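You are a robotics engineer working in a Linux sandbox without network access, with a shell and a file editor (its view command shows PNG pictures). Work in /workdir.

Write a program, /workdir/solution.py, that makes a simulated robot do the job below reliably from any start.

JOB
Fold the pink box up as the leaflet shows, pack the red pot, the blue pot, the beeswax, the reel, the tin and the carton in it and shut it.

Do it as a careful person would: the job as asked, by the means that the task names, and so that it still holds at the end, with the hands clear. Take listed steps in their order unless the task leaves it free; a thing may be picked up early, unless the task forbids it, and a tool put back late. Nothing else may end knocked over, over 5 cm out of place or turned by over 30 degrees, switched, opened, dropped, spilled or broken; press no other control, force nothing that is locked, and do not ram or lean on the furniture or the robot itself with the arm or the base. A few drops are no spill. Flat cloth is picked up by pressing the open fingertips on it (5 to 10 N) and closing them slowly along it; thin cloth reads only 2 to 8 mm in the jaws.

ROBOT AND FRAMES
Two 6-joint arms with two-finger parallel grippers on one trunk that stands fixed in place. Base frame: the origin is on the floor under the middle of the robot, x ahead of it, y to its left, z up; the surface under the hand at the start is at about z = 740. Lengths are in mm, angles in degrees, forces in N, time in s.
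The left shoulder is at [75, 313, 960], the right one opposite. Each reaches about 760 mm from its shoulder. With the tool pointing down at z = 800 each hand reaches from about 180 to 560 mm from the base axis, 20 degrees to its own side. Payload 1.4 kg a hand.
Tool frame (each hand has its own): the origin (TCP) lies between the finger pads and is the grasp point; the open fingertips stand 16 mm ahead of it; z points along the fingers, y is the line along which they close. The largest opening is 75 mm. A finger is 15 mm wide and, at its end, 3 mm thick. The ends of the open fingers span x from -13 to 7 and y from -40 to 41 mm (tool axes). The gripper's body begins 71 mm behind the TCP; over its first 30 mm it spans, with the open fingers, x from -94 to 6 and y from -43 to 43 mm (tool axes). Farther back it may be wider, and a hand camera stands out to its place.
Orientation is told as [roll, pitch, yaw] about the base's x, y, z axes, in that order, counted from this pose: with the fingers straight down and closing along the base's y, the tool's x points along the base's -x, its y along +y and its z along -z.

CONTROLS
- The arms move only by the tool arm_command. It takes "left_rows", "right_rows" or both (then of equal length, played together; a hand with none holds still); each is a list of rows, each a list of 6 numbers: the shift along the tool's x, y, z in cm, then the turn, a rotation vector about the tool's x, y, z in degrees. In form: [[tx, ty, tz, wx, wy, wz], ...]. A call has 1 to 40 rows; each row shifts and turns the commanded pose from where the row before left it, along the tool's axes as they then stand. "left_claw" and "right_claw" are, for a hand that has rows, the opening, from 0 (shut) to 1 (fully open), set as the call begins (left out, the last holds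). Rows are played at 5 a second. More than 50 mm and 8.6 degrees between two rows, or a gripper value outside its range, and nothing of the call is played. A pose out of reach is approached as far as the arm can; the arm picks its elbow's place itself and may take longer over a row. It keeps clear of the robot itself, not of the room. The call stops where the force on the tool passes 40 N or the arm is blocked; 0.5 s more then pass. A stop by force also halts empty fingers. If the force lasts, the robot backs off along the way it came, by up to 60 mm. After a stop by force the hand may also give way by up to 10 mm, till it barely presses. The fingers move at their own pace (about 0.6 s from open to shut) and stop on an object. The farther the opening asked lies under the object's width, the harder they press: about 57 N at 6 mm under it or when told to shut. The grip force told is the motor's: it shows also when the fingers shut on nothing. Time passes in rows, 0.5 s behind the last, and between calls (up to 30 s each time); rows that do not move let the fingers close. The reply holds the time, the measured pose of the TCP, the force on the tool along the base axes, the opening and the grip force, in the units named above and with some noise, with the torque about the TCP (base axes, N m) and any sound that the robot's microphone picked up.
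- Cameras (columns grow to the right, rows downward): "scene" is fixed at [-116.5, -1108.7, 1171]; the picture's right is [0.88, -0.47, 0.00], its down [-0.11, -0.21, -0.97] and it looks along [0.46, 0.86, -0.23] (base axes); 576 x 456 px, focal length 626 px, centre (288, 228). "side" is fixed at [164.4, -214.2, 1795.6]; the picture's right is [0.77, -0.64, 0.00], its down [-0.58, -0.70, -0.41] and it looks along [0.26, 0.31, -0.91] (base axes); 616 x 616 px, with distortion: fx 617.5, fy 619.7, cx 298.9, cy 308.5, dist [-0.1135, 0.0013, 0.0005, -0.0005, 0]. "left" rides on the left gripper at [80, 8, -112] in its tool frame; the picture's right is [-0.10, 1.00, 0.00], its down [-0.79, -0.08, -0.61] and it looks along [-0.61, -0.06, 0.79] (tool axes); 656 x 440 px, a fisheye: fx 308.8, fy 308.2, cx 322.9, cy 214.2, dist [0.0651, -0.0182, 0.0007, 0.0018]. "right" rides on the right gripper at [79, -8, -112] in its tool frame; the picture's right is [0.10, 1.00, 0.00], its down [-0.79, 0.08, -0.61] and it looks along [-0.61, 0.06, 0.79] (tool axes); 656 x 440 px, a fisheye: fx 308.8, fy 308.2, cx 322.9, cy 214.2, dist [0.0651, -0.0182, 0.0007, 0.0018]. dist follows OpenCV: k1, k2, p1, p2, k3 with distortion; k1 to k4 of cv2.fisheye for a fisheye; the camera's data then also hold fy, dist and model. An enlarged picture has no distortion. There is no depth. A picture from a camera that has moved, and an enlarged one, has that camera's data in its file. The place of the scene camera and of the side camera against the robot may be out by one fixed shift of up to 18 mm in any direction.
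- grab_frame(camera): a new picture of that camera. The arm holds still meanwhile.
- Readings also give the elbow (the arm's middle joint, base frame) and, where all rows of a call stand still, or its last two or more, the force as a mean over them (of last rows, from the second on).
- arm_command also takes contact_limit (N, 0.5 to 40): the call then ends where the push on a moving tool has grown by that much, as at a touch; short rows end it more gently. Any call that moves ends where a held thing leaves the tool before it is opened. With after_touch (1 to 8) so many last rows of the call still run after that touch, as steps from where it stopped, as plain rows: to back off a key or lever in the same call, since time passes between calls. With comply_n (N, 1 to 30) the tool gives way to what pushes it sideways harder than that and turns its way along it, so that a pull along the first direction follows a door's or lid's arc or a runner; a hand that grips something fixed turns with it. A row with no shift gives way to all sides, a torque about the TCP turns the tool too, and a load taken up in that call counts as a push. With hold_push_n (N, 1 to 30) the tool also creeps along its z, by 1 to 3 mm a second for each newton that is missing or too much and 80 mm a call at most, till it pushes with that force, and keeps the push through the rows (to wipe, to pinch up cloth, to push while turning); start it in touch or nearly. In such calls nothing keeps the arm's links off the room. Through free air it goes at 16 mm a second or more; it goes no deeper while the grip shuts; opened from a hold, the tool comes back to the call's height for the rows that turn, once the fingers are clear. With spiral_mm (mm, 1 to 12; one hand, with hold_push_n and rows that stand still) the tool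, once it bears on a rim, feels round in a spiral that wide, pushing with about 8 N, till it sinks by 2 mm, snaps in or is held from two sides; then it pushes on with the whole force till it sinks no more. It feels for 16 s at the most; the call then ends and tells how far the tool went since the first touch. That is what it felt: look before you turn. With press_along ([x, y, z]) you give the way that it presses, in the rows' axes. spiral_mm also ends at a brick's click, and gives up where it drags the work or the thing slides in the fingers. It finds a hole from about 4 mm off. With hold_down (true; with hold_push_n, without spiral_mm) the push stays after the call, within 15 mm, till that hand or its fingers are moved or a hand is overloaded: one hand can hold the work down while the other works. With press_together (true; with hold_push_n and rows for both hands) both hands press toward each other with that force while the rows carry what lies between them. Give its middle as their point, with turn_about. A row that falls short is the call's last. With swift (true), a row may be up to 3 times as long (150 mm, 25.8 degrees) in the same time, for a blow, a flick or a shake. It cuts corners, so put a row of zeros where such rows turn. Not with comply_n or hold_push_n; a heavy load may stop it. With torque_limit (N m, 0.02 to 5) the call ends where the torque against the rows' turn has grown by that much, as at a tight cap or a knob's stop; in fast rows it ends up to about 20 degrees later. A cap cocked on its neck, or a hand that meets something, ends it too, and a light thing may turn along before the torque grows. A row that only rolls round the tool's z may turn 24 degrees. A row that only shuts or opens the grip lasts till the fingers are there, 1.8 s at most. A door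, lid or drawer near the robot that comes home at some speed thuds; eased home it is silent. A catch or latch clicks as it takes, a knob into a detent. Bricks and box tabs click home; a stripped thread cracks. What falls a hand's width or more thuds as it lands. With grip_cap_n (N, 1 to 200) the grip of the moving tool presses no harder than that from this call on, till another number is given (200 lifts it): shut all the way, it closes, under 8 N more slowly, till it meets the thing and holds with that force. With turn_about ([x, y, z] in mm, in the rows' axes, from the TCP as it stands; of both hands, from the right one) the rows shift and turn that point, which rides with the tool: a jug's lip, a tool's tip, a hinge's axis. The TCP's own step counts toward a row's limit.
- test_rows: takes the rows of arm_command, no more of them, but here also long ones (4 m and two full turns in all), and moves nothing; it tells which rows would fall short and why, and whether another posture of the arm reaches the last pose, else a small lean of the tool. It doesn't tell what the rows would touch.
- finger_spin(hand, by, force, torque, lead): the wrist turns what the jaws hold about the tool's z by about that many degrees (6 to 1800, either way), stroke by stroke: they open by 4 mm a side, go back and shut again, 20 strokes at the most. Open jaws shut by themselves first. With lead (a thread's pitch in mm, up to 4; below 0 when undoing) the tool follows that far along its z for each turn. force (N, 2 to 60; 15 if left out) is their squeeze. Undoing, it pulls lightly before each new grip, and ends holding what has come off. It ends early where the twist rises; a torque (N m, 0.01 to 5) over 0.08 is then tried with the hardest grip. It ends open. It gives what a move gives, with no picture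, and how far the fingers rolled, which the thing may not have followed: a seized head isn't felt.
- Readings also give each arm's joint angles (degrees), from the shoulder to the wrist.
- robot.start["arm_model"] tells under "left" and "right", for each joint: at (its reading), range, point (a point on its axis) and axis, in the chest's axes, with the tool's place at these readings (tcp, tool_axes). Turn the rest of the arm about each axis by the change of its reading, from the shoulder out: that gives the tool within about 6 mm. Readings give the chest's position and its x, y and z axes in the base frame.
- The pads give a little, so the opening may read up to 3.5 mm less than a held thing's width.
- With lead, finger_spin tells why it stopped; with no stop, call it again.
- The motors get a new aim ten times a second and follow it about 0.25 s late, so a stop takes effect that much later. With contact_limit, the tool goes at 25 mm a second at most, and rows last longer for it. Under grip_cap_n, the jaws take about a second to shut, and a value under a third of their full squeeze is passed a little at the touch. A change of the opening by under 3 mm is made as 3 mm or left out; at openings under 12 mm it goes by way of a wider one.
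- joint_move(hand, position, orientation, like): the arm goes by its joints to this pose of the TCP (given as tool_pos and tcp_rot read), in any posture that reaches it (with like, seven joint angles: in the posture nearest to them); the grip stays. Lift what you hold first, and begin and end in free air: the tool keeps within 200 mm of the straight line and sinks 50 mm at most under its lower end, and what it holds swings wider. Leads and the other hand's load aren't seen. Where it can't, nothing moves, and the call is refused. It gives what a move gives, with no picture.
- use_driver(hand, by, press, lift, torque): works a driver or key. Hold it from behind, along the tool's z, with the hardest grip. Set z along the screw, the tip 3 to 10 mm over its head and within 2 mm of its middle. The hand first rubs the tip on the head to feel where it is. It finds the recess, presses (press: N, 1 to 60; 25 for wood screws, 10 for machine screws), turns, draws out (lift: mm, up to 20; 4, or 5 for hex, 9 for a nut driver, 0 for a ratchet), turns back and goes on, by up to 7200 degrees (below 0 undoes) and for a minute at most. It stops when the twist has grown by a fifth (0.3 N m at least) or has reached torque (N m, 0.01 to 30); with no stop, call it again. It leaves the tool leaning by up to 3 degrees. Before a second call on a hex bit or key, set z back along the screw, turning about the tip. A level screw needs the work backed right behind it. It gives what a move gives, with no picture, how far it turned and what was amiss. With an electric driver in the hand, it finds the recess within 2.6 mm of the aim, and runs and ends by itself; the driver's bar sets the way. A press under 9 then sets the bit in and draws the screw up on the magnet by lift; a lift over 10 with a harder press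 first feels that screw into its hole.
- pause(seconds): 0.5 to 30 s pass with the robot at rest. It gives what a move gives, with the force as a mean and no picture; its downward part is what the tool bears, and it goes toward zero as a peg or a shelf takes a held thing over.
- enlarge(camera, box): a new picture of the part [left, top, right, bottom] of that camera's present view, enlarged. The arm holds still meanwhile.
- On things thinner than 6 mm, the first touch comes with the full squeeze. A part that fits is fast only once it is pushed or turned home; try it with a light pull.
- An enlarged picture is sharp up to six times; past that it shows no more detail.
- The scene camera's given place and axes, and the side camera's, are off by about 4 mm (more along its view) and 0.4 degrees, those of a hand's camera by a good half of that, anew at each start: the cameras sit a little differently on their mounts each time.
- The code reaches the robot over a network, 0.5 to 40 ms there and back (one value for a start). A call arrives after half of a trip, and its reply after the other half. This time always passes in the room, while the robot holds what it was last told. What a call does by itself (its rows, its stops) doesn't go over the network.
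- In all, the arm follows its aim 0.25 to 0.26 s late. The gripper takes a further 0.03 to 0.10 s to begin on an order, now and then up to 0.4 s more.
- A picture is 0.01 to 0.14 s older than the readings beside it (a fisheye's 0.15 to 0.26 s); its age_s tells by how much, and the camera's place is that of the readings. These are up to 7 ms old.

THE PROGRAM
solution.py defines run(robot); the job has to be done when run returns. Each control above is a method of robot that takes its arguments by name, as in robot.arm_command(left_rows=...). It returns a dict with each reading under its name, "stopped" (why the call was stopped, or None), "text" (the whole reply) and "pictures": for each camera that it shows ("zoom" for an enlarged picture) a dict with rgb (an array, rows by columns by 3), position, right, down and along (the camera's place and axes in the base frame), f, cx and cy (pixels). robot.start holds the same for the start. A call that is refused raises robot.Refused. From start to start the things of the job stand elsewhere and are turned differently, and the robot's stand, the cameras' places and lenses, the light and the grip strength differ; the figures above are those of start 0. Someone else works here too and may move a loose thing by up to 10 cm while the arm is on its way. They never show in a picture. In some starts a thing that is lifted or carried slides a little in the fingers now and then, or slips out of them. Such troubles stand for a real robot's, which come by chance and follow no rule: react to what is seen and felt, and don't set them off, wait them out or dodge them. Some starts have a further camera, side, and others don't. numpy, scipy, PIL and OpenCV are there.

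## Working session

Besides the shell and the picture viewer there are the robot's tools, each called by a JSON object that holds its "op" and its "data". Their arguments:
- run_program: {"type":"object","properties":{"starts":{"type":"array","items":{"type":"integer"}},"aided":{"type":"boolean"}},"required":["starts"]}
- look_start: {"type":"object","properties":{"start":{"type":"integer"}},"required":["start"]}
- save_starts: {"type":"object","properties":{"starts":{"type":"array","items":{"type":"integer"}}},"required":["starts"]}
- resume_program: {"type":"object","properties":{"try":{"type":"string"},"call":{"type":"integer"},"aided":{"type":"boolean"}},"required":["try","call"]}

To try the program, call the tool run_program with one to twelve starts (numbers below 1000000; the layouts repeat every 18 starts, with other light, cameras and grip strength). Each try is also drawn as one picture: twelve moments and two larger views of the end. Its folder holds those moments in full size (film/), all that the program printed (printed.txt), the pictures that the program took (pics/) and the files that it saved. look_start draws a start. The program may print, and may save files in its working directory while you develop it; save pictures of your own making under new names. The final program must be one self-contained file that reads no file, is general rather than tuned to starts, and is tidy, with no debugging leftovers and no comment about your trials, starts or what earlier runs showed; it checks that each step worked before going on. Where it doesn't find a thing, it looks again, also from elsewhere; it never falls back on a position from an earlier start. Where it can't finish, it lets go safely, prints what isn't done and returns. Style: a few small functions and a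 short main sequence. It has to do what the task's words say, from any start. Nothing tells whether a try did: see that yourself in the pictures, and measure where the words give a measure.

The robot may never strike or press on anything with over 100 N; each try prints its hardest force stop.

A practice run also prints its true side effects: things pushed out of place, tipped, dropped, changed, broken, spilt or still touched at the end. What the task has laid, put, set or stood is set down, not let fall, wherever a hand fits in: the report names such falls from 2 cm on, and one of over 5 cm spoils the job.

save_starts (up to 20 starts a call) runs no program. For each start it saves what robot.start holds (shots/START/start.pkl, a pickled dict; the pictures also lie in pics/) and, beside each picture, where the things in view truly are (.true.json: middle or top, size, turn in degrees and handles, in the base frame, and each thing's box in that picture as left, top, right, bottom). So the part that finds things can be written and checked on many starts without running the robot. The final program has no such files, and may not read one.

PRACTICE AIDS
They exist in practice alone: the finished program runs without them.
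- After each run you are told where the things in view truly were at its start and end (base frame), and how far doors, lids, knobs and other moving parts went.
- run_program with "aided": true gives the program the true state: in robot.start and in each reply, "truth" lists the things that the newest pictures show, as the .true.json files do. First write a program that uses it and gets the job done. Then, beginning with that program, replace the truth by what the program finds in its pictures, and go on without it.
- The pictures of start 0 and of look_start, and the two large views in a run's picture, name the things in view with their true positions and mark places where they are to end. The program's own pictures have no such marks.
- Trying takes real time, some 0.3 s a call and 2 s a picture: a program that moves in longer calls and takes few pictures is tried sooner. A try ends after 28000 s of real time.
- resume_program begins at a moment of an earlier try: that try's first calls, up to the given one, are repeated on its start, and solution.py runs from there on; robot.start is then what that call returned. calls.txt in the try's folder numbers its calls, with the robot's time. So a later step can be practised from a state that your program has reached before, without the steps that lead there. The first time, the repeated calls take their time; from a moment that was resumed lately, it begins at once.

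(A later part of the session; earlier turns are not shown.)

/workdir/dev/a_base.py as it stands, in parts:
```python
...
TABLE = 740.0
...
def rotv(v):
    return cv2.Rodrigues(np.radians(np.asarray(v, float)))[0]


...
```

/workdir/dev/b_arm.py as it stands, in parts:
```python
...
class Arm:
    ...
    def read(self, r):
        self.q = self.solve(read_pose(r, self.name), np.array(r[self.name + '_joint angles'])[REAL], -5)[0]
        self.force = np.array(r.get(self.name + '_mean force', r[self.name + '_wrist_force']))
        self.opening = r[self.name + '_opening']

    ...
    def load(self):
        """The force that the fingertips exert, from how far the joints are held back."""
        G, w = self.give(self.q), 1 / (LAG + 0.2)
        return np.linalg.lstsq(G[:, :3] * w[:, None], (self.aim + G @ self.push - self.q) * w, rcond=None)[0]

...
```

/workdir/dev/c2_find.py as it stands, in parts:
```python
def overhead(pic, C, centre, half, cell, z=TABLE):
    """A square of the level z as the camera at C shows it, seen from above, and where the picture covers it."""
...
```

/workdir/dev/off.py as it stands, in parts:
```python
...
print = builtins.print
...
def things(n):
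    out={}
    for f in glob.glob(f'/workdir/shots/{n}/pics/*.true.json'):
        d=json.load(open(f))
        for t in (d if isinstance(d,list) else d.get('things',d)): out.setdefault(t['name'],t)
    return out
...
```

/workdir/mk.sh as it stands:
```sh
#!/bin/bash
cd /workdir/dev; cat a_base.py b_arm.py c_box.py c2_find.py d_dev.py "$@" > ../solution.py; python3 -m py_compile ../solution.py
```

View /workdir/pics/m1.png

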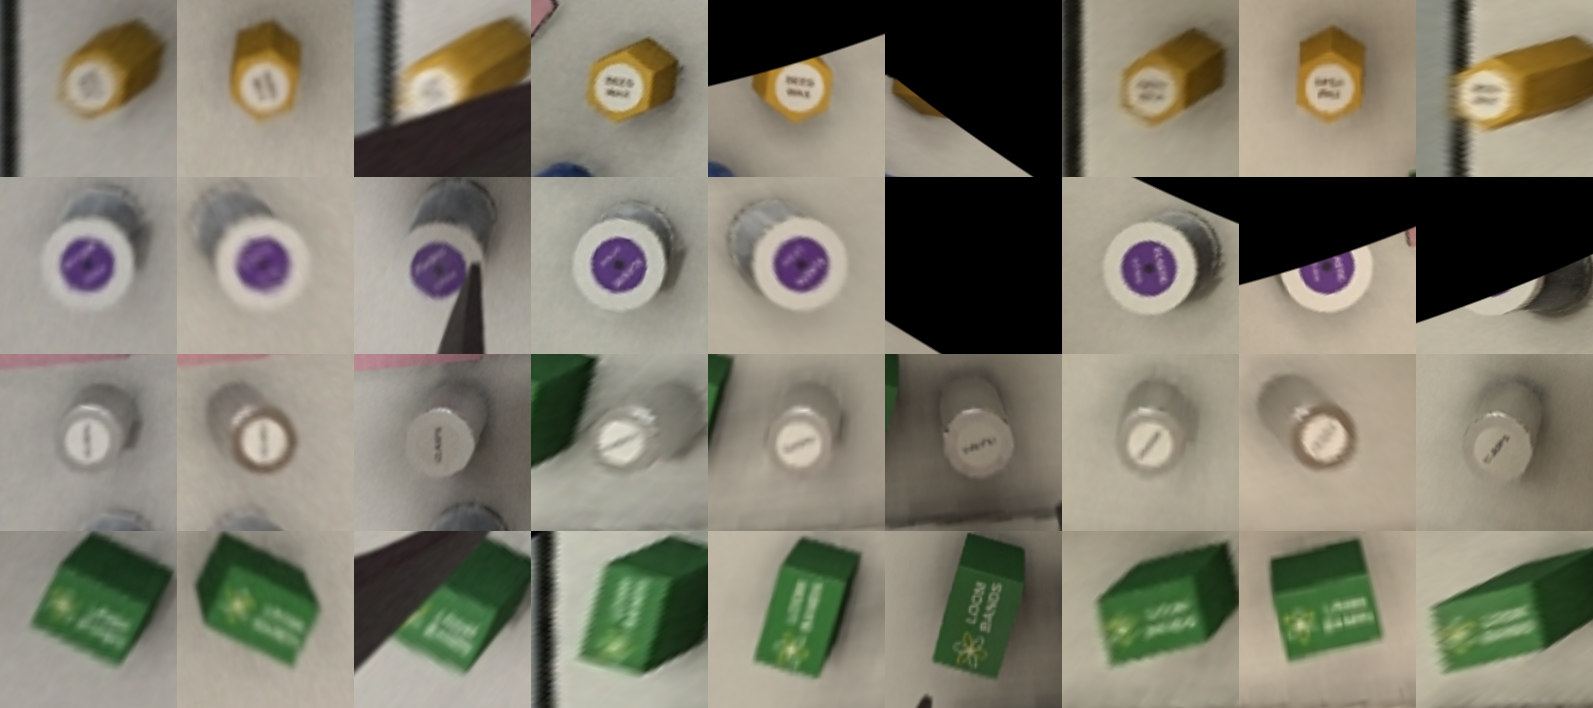

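```bash
cd /workdir && cat > dev/c4_goods.py <<'E'


class Good:
    """A thing to pack: half its length and width, its height, its colour, its place in the box and where it lies."""

    def __init__(self, name, half, height, colour, place):
        self.name, self.half, self.height, self.colour, self.place = name, np.array(half, float), height, colour, place
        self.round, self.spot, self.yaw = half[0] == half[1], None, 0.0

    def beyond(self, d, yaw):
        """How far the offsets d from its middle lie outside its footprint."""
        if self.round:
            return np.linalg.norm(d, axis=-1) - self.half[0]
        return (np.abs(d @ rotv([0, 0, yaw])[:2, :2]) - self.half).max(-1)


def goods():
    return [Good('red pot', (19, 19), 22, (0.84, -0.41, -0.43), (31, 47)),
            Good('blue pot', (19, 19), 22, (-0.36, -0.11, 0.47), (-30, 47)),
            Good('beeswax', (18.7, 18.7), 18, (0.38, 0.1, -0.48), (-30, 1)),
            Good('reel', (23, 23), 20, (0.03, -0.3, 0.27), (31, -1)),
            Good('tin', (17.5, 17.5), 19, None, (31, -44)),
            Good('carton', (25, 17), 21, (-0.11, 0.32, -0.21), (-30, -43))]


def chroma(rgb):
    mean = rgb.mean(-1, keepdims=True)
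    return (rgb - mean) / (mean + 12)


def tint(rgb, colour):
    c, k = chroma(rgb), np.array(colour, np.float32)
    along = c @ k / (k @ k)
    across = np.linalg.norm(c - along[..., None] * k, axis=-1) / np.linalg.norm(k)
    return np.clip(2.2 * (along - across) - 0.6, 0, 1)


def mean_over(image, weights):
    return cv2.filter2D(image, -1, (weights / np.abs(weights).sum()).astype(np.float32), borderType=cv2.BORDER_CONSTANT)


def likeness(good, pic, C, centre, half, cell=1.5, floor=TABLE):
    """Places round centre, how much the picture looks like the thing standing at each, and its turn there."""
    (X, top), (_, foot) = (overhead(pic, C, centre, half, cell, floor + z) for z in (good.height, 2))
    s = cell * np.arange(-int(39 / cell), int(39 / cell) + 1)
    d = np.dstack(np.meshgrid(s, s, indexing='ij'))
    r = np.linalg.norm(d, axis=2)
    if good.colour is None:
        light = cv2.GaussianBlur(np.log(top.mean(2) + 10), (0, 0), 1.2 / cell)
        slope, out = np.gradient(light, cell), (d[..., 0] + 1j * d[..., 1]) / (r + 1e-9)
        slope = slope[0] + 1j * slope[1]
        line, rims = slope**2 / (np.abs(slope)**2 + 0.006**2), (np.abs(r - 12.7) < 1.3) | (np.abs(r - 17.5) < 1.3)
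        score = mean_over(line.real, rims * (out**2).real) + mean_over(line.imag, rims * (out**2).imag)
        coloured = np.clip(8 * np.linalg.norm(chroma(top), axis=2) - 2, 0, 1) + (top.max(2) < 50)
        return X, 0.8 * score - 2 * mean_over(coloured, r < 15), 0 * score
    face = tint(top, good.colour)
    solid = np.minimum(face, tint(foot, good.colour))
    if good.name == 'reel':
        return X, mean_over(face, r < 12) - mean_over(face, np.abs(r - 18) < 4), 0 * face
    yaws, scores = np.arange(0, 180, 180 if good.round else 5), []
    for yaw in yaws:
        out = good.beyond(d, yaw)
        scores.append(mean_over(face, np.abs(out + 2.7) < 2.3) - mean_over(solid, np.abs(out - 3.5) < 2.5) - 0.4 * good.round * mean_over(face, r < 11))
    return X, np.max(scores, 0), yaws[np.argmax(scores, 0)]
E
./mk.sh c3_cal.py c4_goods.py e8.py; cat > /tmp/v8.py <<'E'
exec(open('/workdir/dev/off.py').read())
import time
V_=pickle.load(open('/tmp/views.pkl','rb'))
for g in goods():
    if len(sys.argv)>1 and g.name not in sys.argv[1:]: continue
    R=[]; t0=time.time()
    for n,tag,p,C,_ in V_:
        t=things(n)[g.name]; c=np.array(t['centre'])
        X,rgb=overhead(p,C,c,24,3,755); vis=((rgb.max(2)>75)|(np.ptp(rgb,axis=2)>22)).mean()
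        dist=np.linalg.norm(C[:3,3]-c); el=np.degrees(np.arcsin((C[2,3]-755)/dist))
        X,s,y=likeness(g,p,C,(520,0),400,2.0)
        near=np.linalg.norm(X[...,:2]-c[:2],axis=2)<25
        k=np.unravel_index(np.where(near,s,-9).argmax(),s.shape); f=np.unravel_index(np.where(near,-9,s).argmax(),s.shape)
        R.append((n,tag,vis,dist,el,s[k],np.linalg.norm(X[k][:2]-c[:2]),(y[k]-t['yaw']+90)%180-90,s[f],X[f][:2]))
    ok=[r for r in R if r[2]>.97 and r[4]>28]
    print(g.name,len(ok),'score',np.percentile([r[5] for r in ok],[0,10,50]),'err',np.percentile([r[6] for r in ok],[50,90,100]),'yaw',np.percentile([abs(r[7]) for r in ok],[50,100]) if not g.round else '','false',np.percentile([r[8] for r in R],[50,90,100]),f'{(time.time()-t0)/len(R):.2f}s')
    for r in sorted(ok,key=lambda r:r[5])[:3]: print('    low',r[0],r[1],np.array(r[2:8]))
    for r in sorted(R,key=lambda r:-r[8])[:2]: print('    false',r[0],r[1],round(r[8],2),r[9])
    for r in R:
        if r[1]==g.name: print('    close',r[0],np.array(r[2:9]))
E
python3 /tmp/v8.py
```

```text
red pot 32 score [0.44 0.52 0.68] err [2.83 5.04 7.21] yaw  false [0.25 0.31 0.35] 0.10s
    low 10 start [  1.   583.86  35.91   0.44   3.61 -10.  ]
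    low 1 start [  1.   514.47  37.2    0.49   5.1  -33.  ]
    low 2 start [  1.   618.19  31.32   0.51   4.12  22.  ]
    false 8 beeswax 0.35 [548. 278.]
    false 8 carton 0.33 [556. 282.]
blue pot 27 score [0.33 0.44 0.66] err [2.83 4.33 7.21] yaw  false [0.25 0.3  0.32] 0.08s
    low 10 start [  1.   713.74  28.67   0.33   7.21  13.  ]
    low 1 start [  1.   524.63  36.36   0.4    4.12  85.  ]
    low 7 start [  1.   571.36  41.36   0.44   4.47   7.  ]
    false 0 cal 0.32 [514. 304.]
    false 8 cal 0.32 [482. -34.]
beeswax 28 score [0.58 0.63 0.76] err [1.41 3.3  5.  ] yaw  false [0.21 0.4  0.49] 0.08s
    low 0 survey [  1.   564.33  33.05   0.58   5.   -19.  ]
    low 13 start [  1.   494.51  38.51   0.6    1.41  15.  ]
    low 4 start [  1.   598.19  30.89   0.63   1.41 -22.  ]
    false 0 cal 0.49 [ 568. -158.]
    false 16 start 0.49 [ 668. -182.]
    close 0 [  1.   224.66  41.42   0.86   1.   -19.     0.21]
    close 17 [  1.   231.56  39.76   0.86   3.16 -82.     0.22]
    close 8 [  1.   226.02  41.22   0.84   3.16 -87.     0.2 ]
reel 24 score [0.36 0.51 0.76] err [2.   3.06 7.21] yaw  false [0.   0.2  0.74] 0.07s
    low 6 start [  1.   679.62  34.71   0.36   1.   -88.  ]
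    low 8 reel [  0.99 223.87  41.64   0.47   1.   -11.  ]
    low 14 start [  1.   585.49  32.37   0.5    2.   -21.  ]
    false 6 start 0.74 [414. 390.]
    false 17 cal 0.63 [344. 390.]
    close 0 [  0.9  222.52  42.81   0.75   2.83  54.     0.  ]
    close 17 [  0.92 210.85  45.99   0.77   2.    45.     0.  ]
    close 8 [  0.99 223.87  41.64   0.47   1.   -11.     0.  ]
tin 31 score [0.66 0.79 0.86] err [2.   4.   7.62] yaw  false [0.91 1.04 1.13] 0.08s
    low 8 tin [  0.99 229.95  40.68   0.66   4.24  41.  ]
    low 17 start [  1.   497.39  37.77   0.72   2.    70.  ]
    low 10 start [  1.   514.99  37.18   0.76   2.    61.  ]
    false 15 start 1.13 [638. 244.]
    false 7 start 1.11 [650. 152.]
    close 0 [  0.95 220.67  42.68   0.78   1.41   0.     0.78]
    close 17 [  0.97 232.41  39.49   1.02   2.    70.     0.87]
    close 8 [  0.99 229.95  40.68   0.66   4.24  41.     0.99]
carton 20 score [0.88 0.9  0.93] err [3.08 4.24 5.1 ] yaw [1. 3.] false [0.53 0.83 0.94] 0.88s
    low 3 start [  0.98 517.22  37.06   0.88   3.    -1.  ]
    low 15 start [  1.   536.26  41.94   0.9    4.12  -3.  ]
    low 10 start [  0.98 476.71  40.75   0.9    3.     2.  ]
    false 8 cal 0.94 [582. -74.]
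    false 8 cal 0.93 [580. -78.]
    close 0 [  0.92 224.54  42.11   0.94   3.16   1.     0.45]
    close 17 [  0.93 231.67  40.32   0.94   1.41   1.     0.49]
    close 8 [  0.99 225.06  41.91   0.93   2.24   2.     0.4 ]
```

```bash
cd /workdir && python3 - <<'E'
s=open('dev/c4_goods.py').read()
s=s[:s.index('def likeness')]+'''def rim_score(rgb, d, cell):
    """How well the picture's edges run along the tin's rim and its label's."""
    r = np.linalg.norm(d, axis=2)
    slope = np.gradient(cv2.GaussianBlur(np.log(rgb.mean(2) + 10), (0, 0), 1.2 / cell), cell)
    slope, out = slope[0] + 1j * slope[1], (d[..., 0] + 1j * d[..., 1]) / (r + 1e-9)
    line, rims = slope**2 / (np.abs(slope)**2 + 0.006**2), (np.abs(r - 12.7) < 1.3) | (np.abs(r - 17.5) < 1.3)
    other = np.max([tint(rgb, g.colour) for g in goods() if g.colour] + [rgb.max(2) < 50], 0).astype(np.float32)
    return 0.7 * (mean_over(line.real, rims * (out**2).real) + mean_over(line.imag, rims * (out**2).imag)) - 4 * mean_over(other, r < 18)


def likeness(good, pic, C, centre, half, cell=1.5, floor=TABLE):
    """Places round centre, how much the picture looks like the thing standing at each, and its turn there."""
    n = int(39 / cell)
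    (X, top), (_, foot) = (overhead(pic, C, centre, half + n * cell, cell, floor + z) for z in (good.height, 2))
    d = cell * (np.indices((2 * n + 1, 2 * n + 1)).transpose(1, 2, 0) - n)
    r, yaws = np.linalg.norm(d, axis=2), np.arange(0, 180, 180 if good.round else 6)
    if good.name == 'tin':
        scores = [rim_score(top, d, cell)]
    elif good.name == 'reel':
        scores = [mean_over(tint(top, good.colour), 2.0 * (r < 12) - (np.abs(r - 18) < 4)) * 2]
    else:
        face = tint(top, good.colour)
        solid, label = np.minimum(face, tint(foot, good.colour)), 0.4 * good.round * mean_over(face, r < 11)
        scores = [mean_over(face, np.abs(out + 2.7) < 2.3) - mean_over(solid, np.abs(out - 3.5) < 2.5) - label for out in (good.beyond(d, a) for a in yaws)]
    steep = np.linalg.norm(X - C[:3, 3], axis=2) < 2.2 * (C[2, 3] - floor - good.height)
    return [a[n:-n, n:-n] for a in (X[..., :2], np.max(scores, 0) * steep, yaws[np.argmax(scores, 0)])]
'''
open('dev/c4_goods.py','w').write(s)
E
./mk.sh c3_cal.py c4_goods.py e8.py; python3 /tmp/v8.py reel tin carton
```

```text
reel 24 score [0.36 0.5  0.75] err [2.   3.06 7.21] yaw  false [0.   0.   0.45] 0.10s
    low 6 start [  1.   679.62  34.71   0.36   1.   -88.  ]
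    low 8 reel [  0.99 223.87  41.64   0.47   1.   -11.  ]
    low 14 start [  1.   585.49  32.37   0.49   2.   -21.  ]
    false 6 start 0.45 [414. 390.]
    false 4 start 0.41 [414. 396.]
    close 0 [  0.9  222.52  42.81   0.74   2.83  54.     0.  ]
    close 17 [  0.92 210.85  45.99   0.76   2.    45.     0.  ]
    close 8 [  0.99 223.87  41.64   0.47   1.   -11.     0.  ]
tin 31 score [0.58 0.69 0.75] err [2.   4.   7.62] yaw  false [0.49 0.73 0.79] 0.20s
    low 8 tin [  0.99 229.95  40.68   0.58   4.24  41.  ]
    low 17 start [  1.   497.39  37.77   0.63   2.    70.  ]
    low 10 start [  1.   514.99  37.18   0.66   2.    61.  ]
    false 15 start 0.79 [640. 244.]
    false 1 start 0.77 [640. -16.]
    close 0 [  0.95 220.67  42.68   0.68   1.41   0.     0.39]
    close 17 [  0.97 232.41  39.49   0.9    2.    70.     0.43]
    close 8 [  0.99 229.95  40.68   0.58   4.24  41.     0.45]
carton 20 score [0.89 0.9  0.93] err [3.08 4.24 5.1 ] yaw [1.5 4. ] false [0.38 0.73 0.81] 1.04s
    low 3 start [  0.98 517.22  37.06   0.89   3.     1.  ]
    low 15 start [  1.   536.26  41.94   0.9    4.12  -3.  ]
    low 10 start [  0.98 476.71  40.75   0.9    3.     1.  ]
    false 6 start 0.81 [552. -30.]
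    false 8 cal 0.77 [ 586. -122.]
    close 0 [  0.92 224.54  42.11   0.93   3.16   2.     0.43]
    close 17 [  0.93 231.67  40.32   0.93   1.41   4.     0.49]
    close 8 [  0.99 225.06  41.91   0.93   2.24  -1.     0.41]
```

```bash
cd /workdir && for r in 049 050 061 062; do echo "== $r"; ls runs/${r}*/ | tr '\n' ' '; f=$(ls runs/${r}*/*.py 2>/dev/null | head -1); [ -n "$f" ] && awk '/^def run/,0' $f; done; grep -v "^  sweep\|^at \|^hold\|^pry\|^rolled" runs/049*/log.txt | cut -c1-190 | tail -22; grep -v "^  sweep\|^at " runs/050*/log.txt | cut -c1-190 | tail; cut -c1-170 runs/062*/log.txt
```

```text
== 049
calls.txt ck_tray.pkl ck_wings.pkl film film.png log.txt pics printed.txt solution.py def run(robot):
    bot = resume(robot, '048', 'rolled')
    bot.watch = ()
    seat_front(bot, 'right')
    park(bot, 'right')
    let_go(bot, 'left')
    park(bot, 'left')
    look(bot)
    checkpoint(bot, 'tray')
    hold(bot, 'right', 142)
    _, wings, flap, _ = creases(bot)
    for c in wings:
        c.point[1] = 240
        crease(bot, c, 88, 163, 12)
    checkpoint(bot, 'wings')
    snap(bot, bot.box, 'side', 200, (0, 100, 0))
== 050
calls.txt ck_flap.pkl ck_flap18.pkl film film.png log.txt pics printed.txt solution.py def run(robot):
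    bot = resume(robot, '049', 'wings')
    _, wings, flap, _ = creases(bot)
    pry(bot, flap)
    look(bot)
    checkpoint(bot, 'flap18')
    crease(bot, flap, 88, 163, 14)
    park(bot, 'left')
    let_go(bot, 'right')
    hold(bot, 'right', -30, 20, 12)
    look(bot)
    checkpoint(bot, 'flap')
    raise_back(bot, 'left')
    park(bot, 'left')
    let_go(bot, 'right')
    look(bot)
    checkpoint(bot, 'open')
    bot.watch = ('back', 'lid', 'flap', 'wing+', 'wing-')
    push_lid(bot, 'left', 'right')
    bot.take(bot.robot.pause(seconds=5))
    look(bot)
    snap(bot, bot.box, 'side', 150, (0, 0, 40))
== 061
calls.txt ck_lifted.pkl ck_packed.pkl film film.png log.txt pics printed.txt solution.py def run(robot):
    bot = resume(robot, '050', 'flap18')
    bot.moved = {}
    look(bot)
    sweep(bot, Crease(['flap'], 'left', (0, 283), V, 39.6, near(bot), 38), 95, 0)
    let_go(bot, 'right')
    park(bot, 'left')
    hold(bot, 'right', -20)
    look(bot)
    for s in (1, -1):
        set_ear(bot, 'left', 'bear', s)
    park(bot, 'left')
    let_go(bot, 'right')
    park(bot, 'right')
    look(bot)
    for name in GOODS:
        pack(bot, name)
    look(bot)
    checkpoint(bot, 'packed')
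    grip_front(bot, 'right')
    raise_back(bot, 'left')
    look(bot)
    checkpoint(bot, 'lifted')
== 062
calls.txt ck_poised.pkl ck_shut.pkl ck_upright.pkl film film.png log.txt pics printed.txt solution.py def run(robot):
    bot = resume(robot, '061', 'packed')
    bot.watch = ('lid', 'flap', 'back')
    grip_front(bot, 'right')
    raise_lid(bot, 'left')
    checkpoint(bot, 'upright')
    shut_lid(bot, 'left', 'right')
seated r (-7,-82,41) d(-7,-5,-11) e(-13,14,-3) F(-1,-1,-30) o60 | [379, -60, 741, 4] fear-=89.6 front=89.6 inner=89.3 side-=89.2 top=89.9 heard: click, click
{'heard': 'click, click'}
   look t=467 (379.0, -60.0, 741.0, 4.0, 0) front=89 top=90 inner=89 fear+=90 side+=84 bear-=80 side-=84 bear+=79 fear-=90
CHECKPOINT tray 306
   look t=476 (379.0, -60.0, 742.0, 4.0, 0) front=89 top=90 inner=89 fear+=90 side+=89 bear-=80 side-=89 bear+=79 fear-=90
   look t=496 (379.0, -60.0, 742.0, 4.0, 0) front=89 top=90 inner=89 wing+=18 fear+=90 side+=89 bear-=80 side-=89 bear+=79 fear-=90
f=12 l (-5,241,6) d(-11,1,-6) e(3,20,-3) F(-2,1,-16) o75 | [381, -59, 742, 6] wing+=172.0
   look t=511 (381.0, -59.0, 742.0, 6.0, 0) front=89 top=90 inner=89 wing+=96 fear+=90 side+=89 bear-=80 side-=89 bear+=80 fear-=90
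   look t=511 (381.0, -59.0, 742.0, 6.0, 0) front=89 top=90 inner=89 wing+=96 fear+=90 side+=89 bear-=80 side-=89 bear+=80 fear-=90
   look t=532 (381.0, -59.0, 741.0, 6.0, 0) front=89 top=90 inner=89 wing+=96 fear+=90 side+=89 bear-=80 side-=89 bear+=82 fear-=90 wing-=16
f=12 l (-8,246,3) d(-2,6,-9) e(12,2,-6) F(5,-0,-8) o75 | [378, -58, 742, 4] bear+=79.4 wing-=20.8
   look t=547 (378.0, -58.0, 742.0, 4.0, 0) front=89 top=90 inner=89 wing+=96 fear+=90 side+=89 bear-=80 side-=89 bear+=79 fear-=90 wing-=21
f=16 l (-25,244,4) d(-20,4,-5) e(8,36,-8) F(8,-1,-16) o75 | [373, -57, 742, 1] wing-=94.2
   look t=562 (373.0, -56.0, 742.0, 0.0, 0) front=89 top=90 inner=89 wing+=96 fear+=90 side+=89 bear-=80 side-=89 bear+=79 fear-=90 wing-=52
f=20 l (-9,242,4) d(-4,2,-4) e(7,6,-6) F(4,1,-19) o75 | [373, -56, 742, 0] wing-=172.0
   look t=577 (373.0, -56.0, 742.0, 0.0, 0) front=89 top=90 inner=89 wing+=96 fear+=90 side+=89 bear-=80 side-=89 bear+=79 fear-=90 wing-=98
CHECKPOINT wings 401
CHECKPOINT flap18 415
   look t=601 (373.0, -56.0, 742.0, 0.0, 0) front=89 top=90 inner=89 wing+=95 flap=17 fear+=90 side+=89 bear-=80 side-=89 bear+=79 fear-=90 wing-=98
f=14 l (-2,215,6) d(-2,-2,-6) e(-8,5,2) F(1,-2,-13) o75 | [373, -56, 741, 0] flap=172.0
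   look t=616 (373.0, -56.0, 742.0, 0.0, 0) front=89 top=90 inner=89 wing+=95 flap=95 fear+=90 side+=89 bear-=80 side-=89 bear+=79 fear-=90 wing-=98
hold r (-3,-33,-1) d(-3,-3,-4) e(-5,5,-1) F(-0,0,-14) o0 | [373, -56, 741, 0] 
   look t=626 (373.0, -56.0, 741.0, 0.0, 0) front=89 top=90 inner=89 wing+=95 flap=95 fear+=90 side+=89 bear-=80 side-=89 bear+=79 fear-=90 wing-=98
CHECKPOINT flap 443
pinched l (-72,225,16) d(-2,0,-1) e(-1,3,6) F(-0,-1,-1) o2 | [373, -56, 741, 1] 
raised 30 l (-72,198,82) d(-2,0,-4) e(-1,1,5) F(3,-1,3) o2 | [373, -56, 742, 0] lid=10.0
raised 60 l (-73,150,127) d(-3,10,-7) e(17,8,10) F(2,-5,4) o2 | [373, -56, 746, 0] lid=33.6 top=88.2
gripped r (-2,-80,24) d(-2,-2,-3) e(-2,3,-3) F(-1,0,-8) o9 | [371, -60, 741, 0] bear+=90.4 bear-=86.9
lift 8 4 l (2,290,50) d(2,3,-1) e(5,-2,7) F(-1,-2,2) o0 | [371, -60, 741, -1] flap=52.7 lid=8.2
lift 16 9 l (1,275,92) d(1,3,-1) e(2,-3,6) F(-2,-3,3) o0 | [371, -60, 742, -1] flap=52.7 lid=13.9
push 24 14 l (1,240,106) d(1,4,0) e(2,-3,7) F(-2,-3,2) o0 | [371, -61, 741, -1] flap=49.6 lid=21.4
push 36 21 l (1,195,139) d(1,2,1) e(-2,-1,4) F(1,-1,0) o0 | [371, -61, 742, -1] flap=49.5 lid=20.6
push 48 27 l (1,149,156) d(1,2,-2) e(-1,3,4) F(1,-1,-0) o0 | [371, -61, 741, -1] flap=49.5 lid=20.0
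push 60 32 l (-0,104,156) d(-0,1,-2) e(-1,5,3) F(4,-2,-0) o0 | [371, -61, 741, -1] flap=49.5 lid=19.8
push 70 36 l (-0,71,141) d(0,-1,-2) e(-6,6,-3) F(5,-3,0) o0 | [371, -61, 741, -1] flap=49.5 lid=18.3
CHECKPOINT upright 547
over l (-2,37,110) d(-2,-1,-1) e(-4,3,1) F(2,-2,-3) o0 | [371, -58, 741, -1] flap=49.4 lid=36.3
servo 2 (12,-18,-66) l (-2,44,76) d(-2,-9,16) e(-31,14,-1) F(1,-2,-13) o74 | [371, -59, 741, -1] back=90.5 bear-=90.1 lid=53.0
CHECKPOINT poised 556
servo 2 (12,-32,-66) (-5,-1,-1) l (-2,43,76) d(-2,-10,17) e(-31,14,0) F(2,-3,-13) o74 r (-6,-90,81) d(-6,2,-4) e(7,13,-5) F(2,1,-1) o0 | [371, -59, 741, -1] back=90.5 bea
servo 2 (12,-44,-66) (-3,2,-8) l (-2,43,76) d(-1,-11,17) e(-32,13,0) F(2,-3,-12) o74 r (-5,-86,75) d(-5,0,-4) e(4,12,-6) F(-2,1,0) o0 | [371, -59, 741, -1] back=90.5 bear
servo 2 (12,-45,-67) (-2,16,-15) l (-1,42,75) d(-1,-12,16) e(-32,14,2) F(3,-5,-12) o74 r (-5,-84,65) d(-5,-2,-6) e(-3,13,-4) F(-0,2,-1) o0 | [371, -60, 741, -1] back=90.5
servo 2 (11,-43,-67) (-5,17,-11) l (-1,41,74) d(-1,-12,16) e(-32,14,3) F(4,-4,-12) o74 r (-5,-79,59) d(-5,-2,-6) e(-2,11,-5) F(-1,2,-2) o0 | [371, -60, 741, -1] back=90.5
servo 2 (11,-44,-67) (-2,16,-6) l (-1,40,73) d(-1,-12,16) e(-32,14,3) F(3,-4,-12) o74 r (-6,-76,53) d(-6,-2,-5) e(-2,13,-4) F(1,2,-0) o0 | [372, -60, 741, -1] back=90.5 f
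servo 2 (11,-42,-68) (0,22,-17) l (-1,39,72) d(-1,-12,16) e(-34,12,3) F(3,-4,-12) o74 r (-5,-76,49) d(-5,-2,-3) e(-1,11,-4) F(0,2,-2) o0 | [372, -60, 741, -1] back=90.5 f
servo 1 (9,-40,-97) (1,17,-24) l (-2,40,69) d(-2,-12,16) e(-37,16,0) F(4,-5,-16) o74 r (-5,-76,49) d(-5,-3,-3) e(-1,11,-5) F(1,2,-4) o0 | [372, -60, 741, -1] back=89.0 fl
servo 1 (8,-32,-98) (2,22,-32) l (-2,38,67) d(-2,-12,15) e(-34,12,5) F(2,-4,-16) o74 r (-5,-76,49) d(-5,-2,-4) e(-1,12,-5) F(0,2,-4) o0 | [372, -60, 741, -1] back=88.7 be
left l (-2,37,64) d(-2,-13,12) e(-30,7,5) F(1,-1,-15) o74 r (-5,-120,69) d(-4,-0,-1) e(2,8,-5) F(-3,-1,1) o0 | [372, -60, 741, -1] back=88.6 bear+=90.4 bear-=90.0 flap=48
push 86 l (-2,38,61) d(-2,-10,13) e(-27,5,6) F(2,-1,-10) o74 | [372, -60, 741, -1] back=86.9 bear+=89.3 bear-=89.4 flap=46.9 lid=87.3
push 90 l (-2,38,58) d(-2,-9,11) e(-17,3,4) F(1,0,-15) o74 | [372, -60, 741, -1] back=86.9 bear+=89.3 bear-=89.4 flap=46.9 lid=87.3
push 90 l (-2,39,55) d(-2,-8,9) e(-7,3,4) F(0,3,-21) o74 | [372, -60, 741, -1] back=86.9 bear+=89.3 bear-=89.4 flap=44.4 lid=87.7
   look t=898 (372.0, -60.0, 741.0, -1.0, 0) front=89 top=88 lid=88 inner=91 wing+=95 flap=44 fear+=90 side+=89 back=87 bear-=89 side-=89 bear+=89 fear-=90 wing-=98
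CHECKPOINT shut 590
off l (-7,72,114) d(-1,1,-1) e(2,5,-1) F(-0,0,1) o75 | [372, -59, 741, -1] back=74.8 lid=58.1
   look t=907 (372.0, -59.0, 741.0, -1.0, 0) front=89 top=88 lid=52 inner=91 wing+=95 flap=44 fear+=90 side+=89 back=87 bear-=89 side-=90 bear+=89 fear-=90 wing-=98
   look t=928 (372.0, -59.0, 741.0, -1.0, 0) front=89 top=88 lid=52 inner=91 wing+=95 flap=44 fear+=90 side+=89 back=87 bear-=89 side-=90 bear+=89 fear-=90 wing-=98
```

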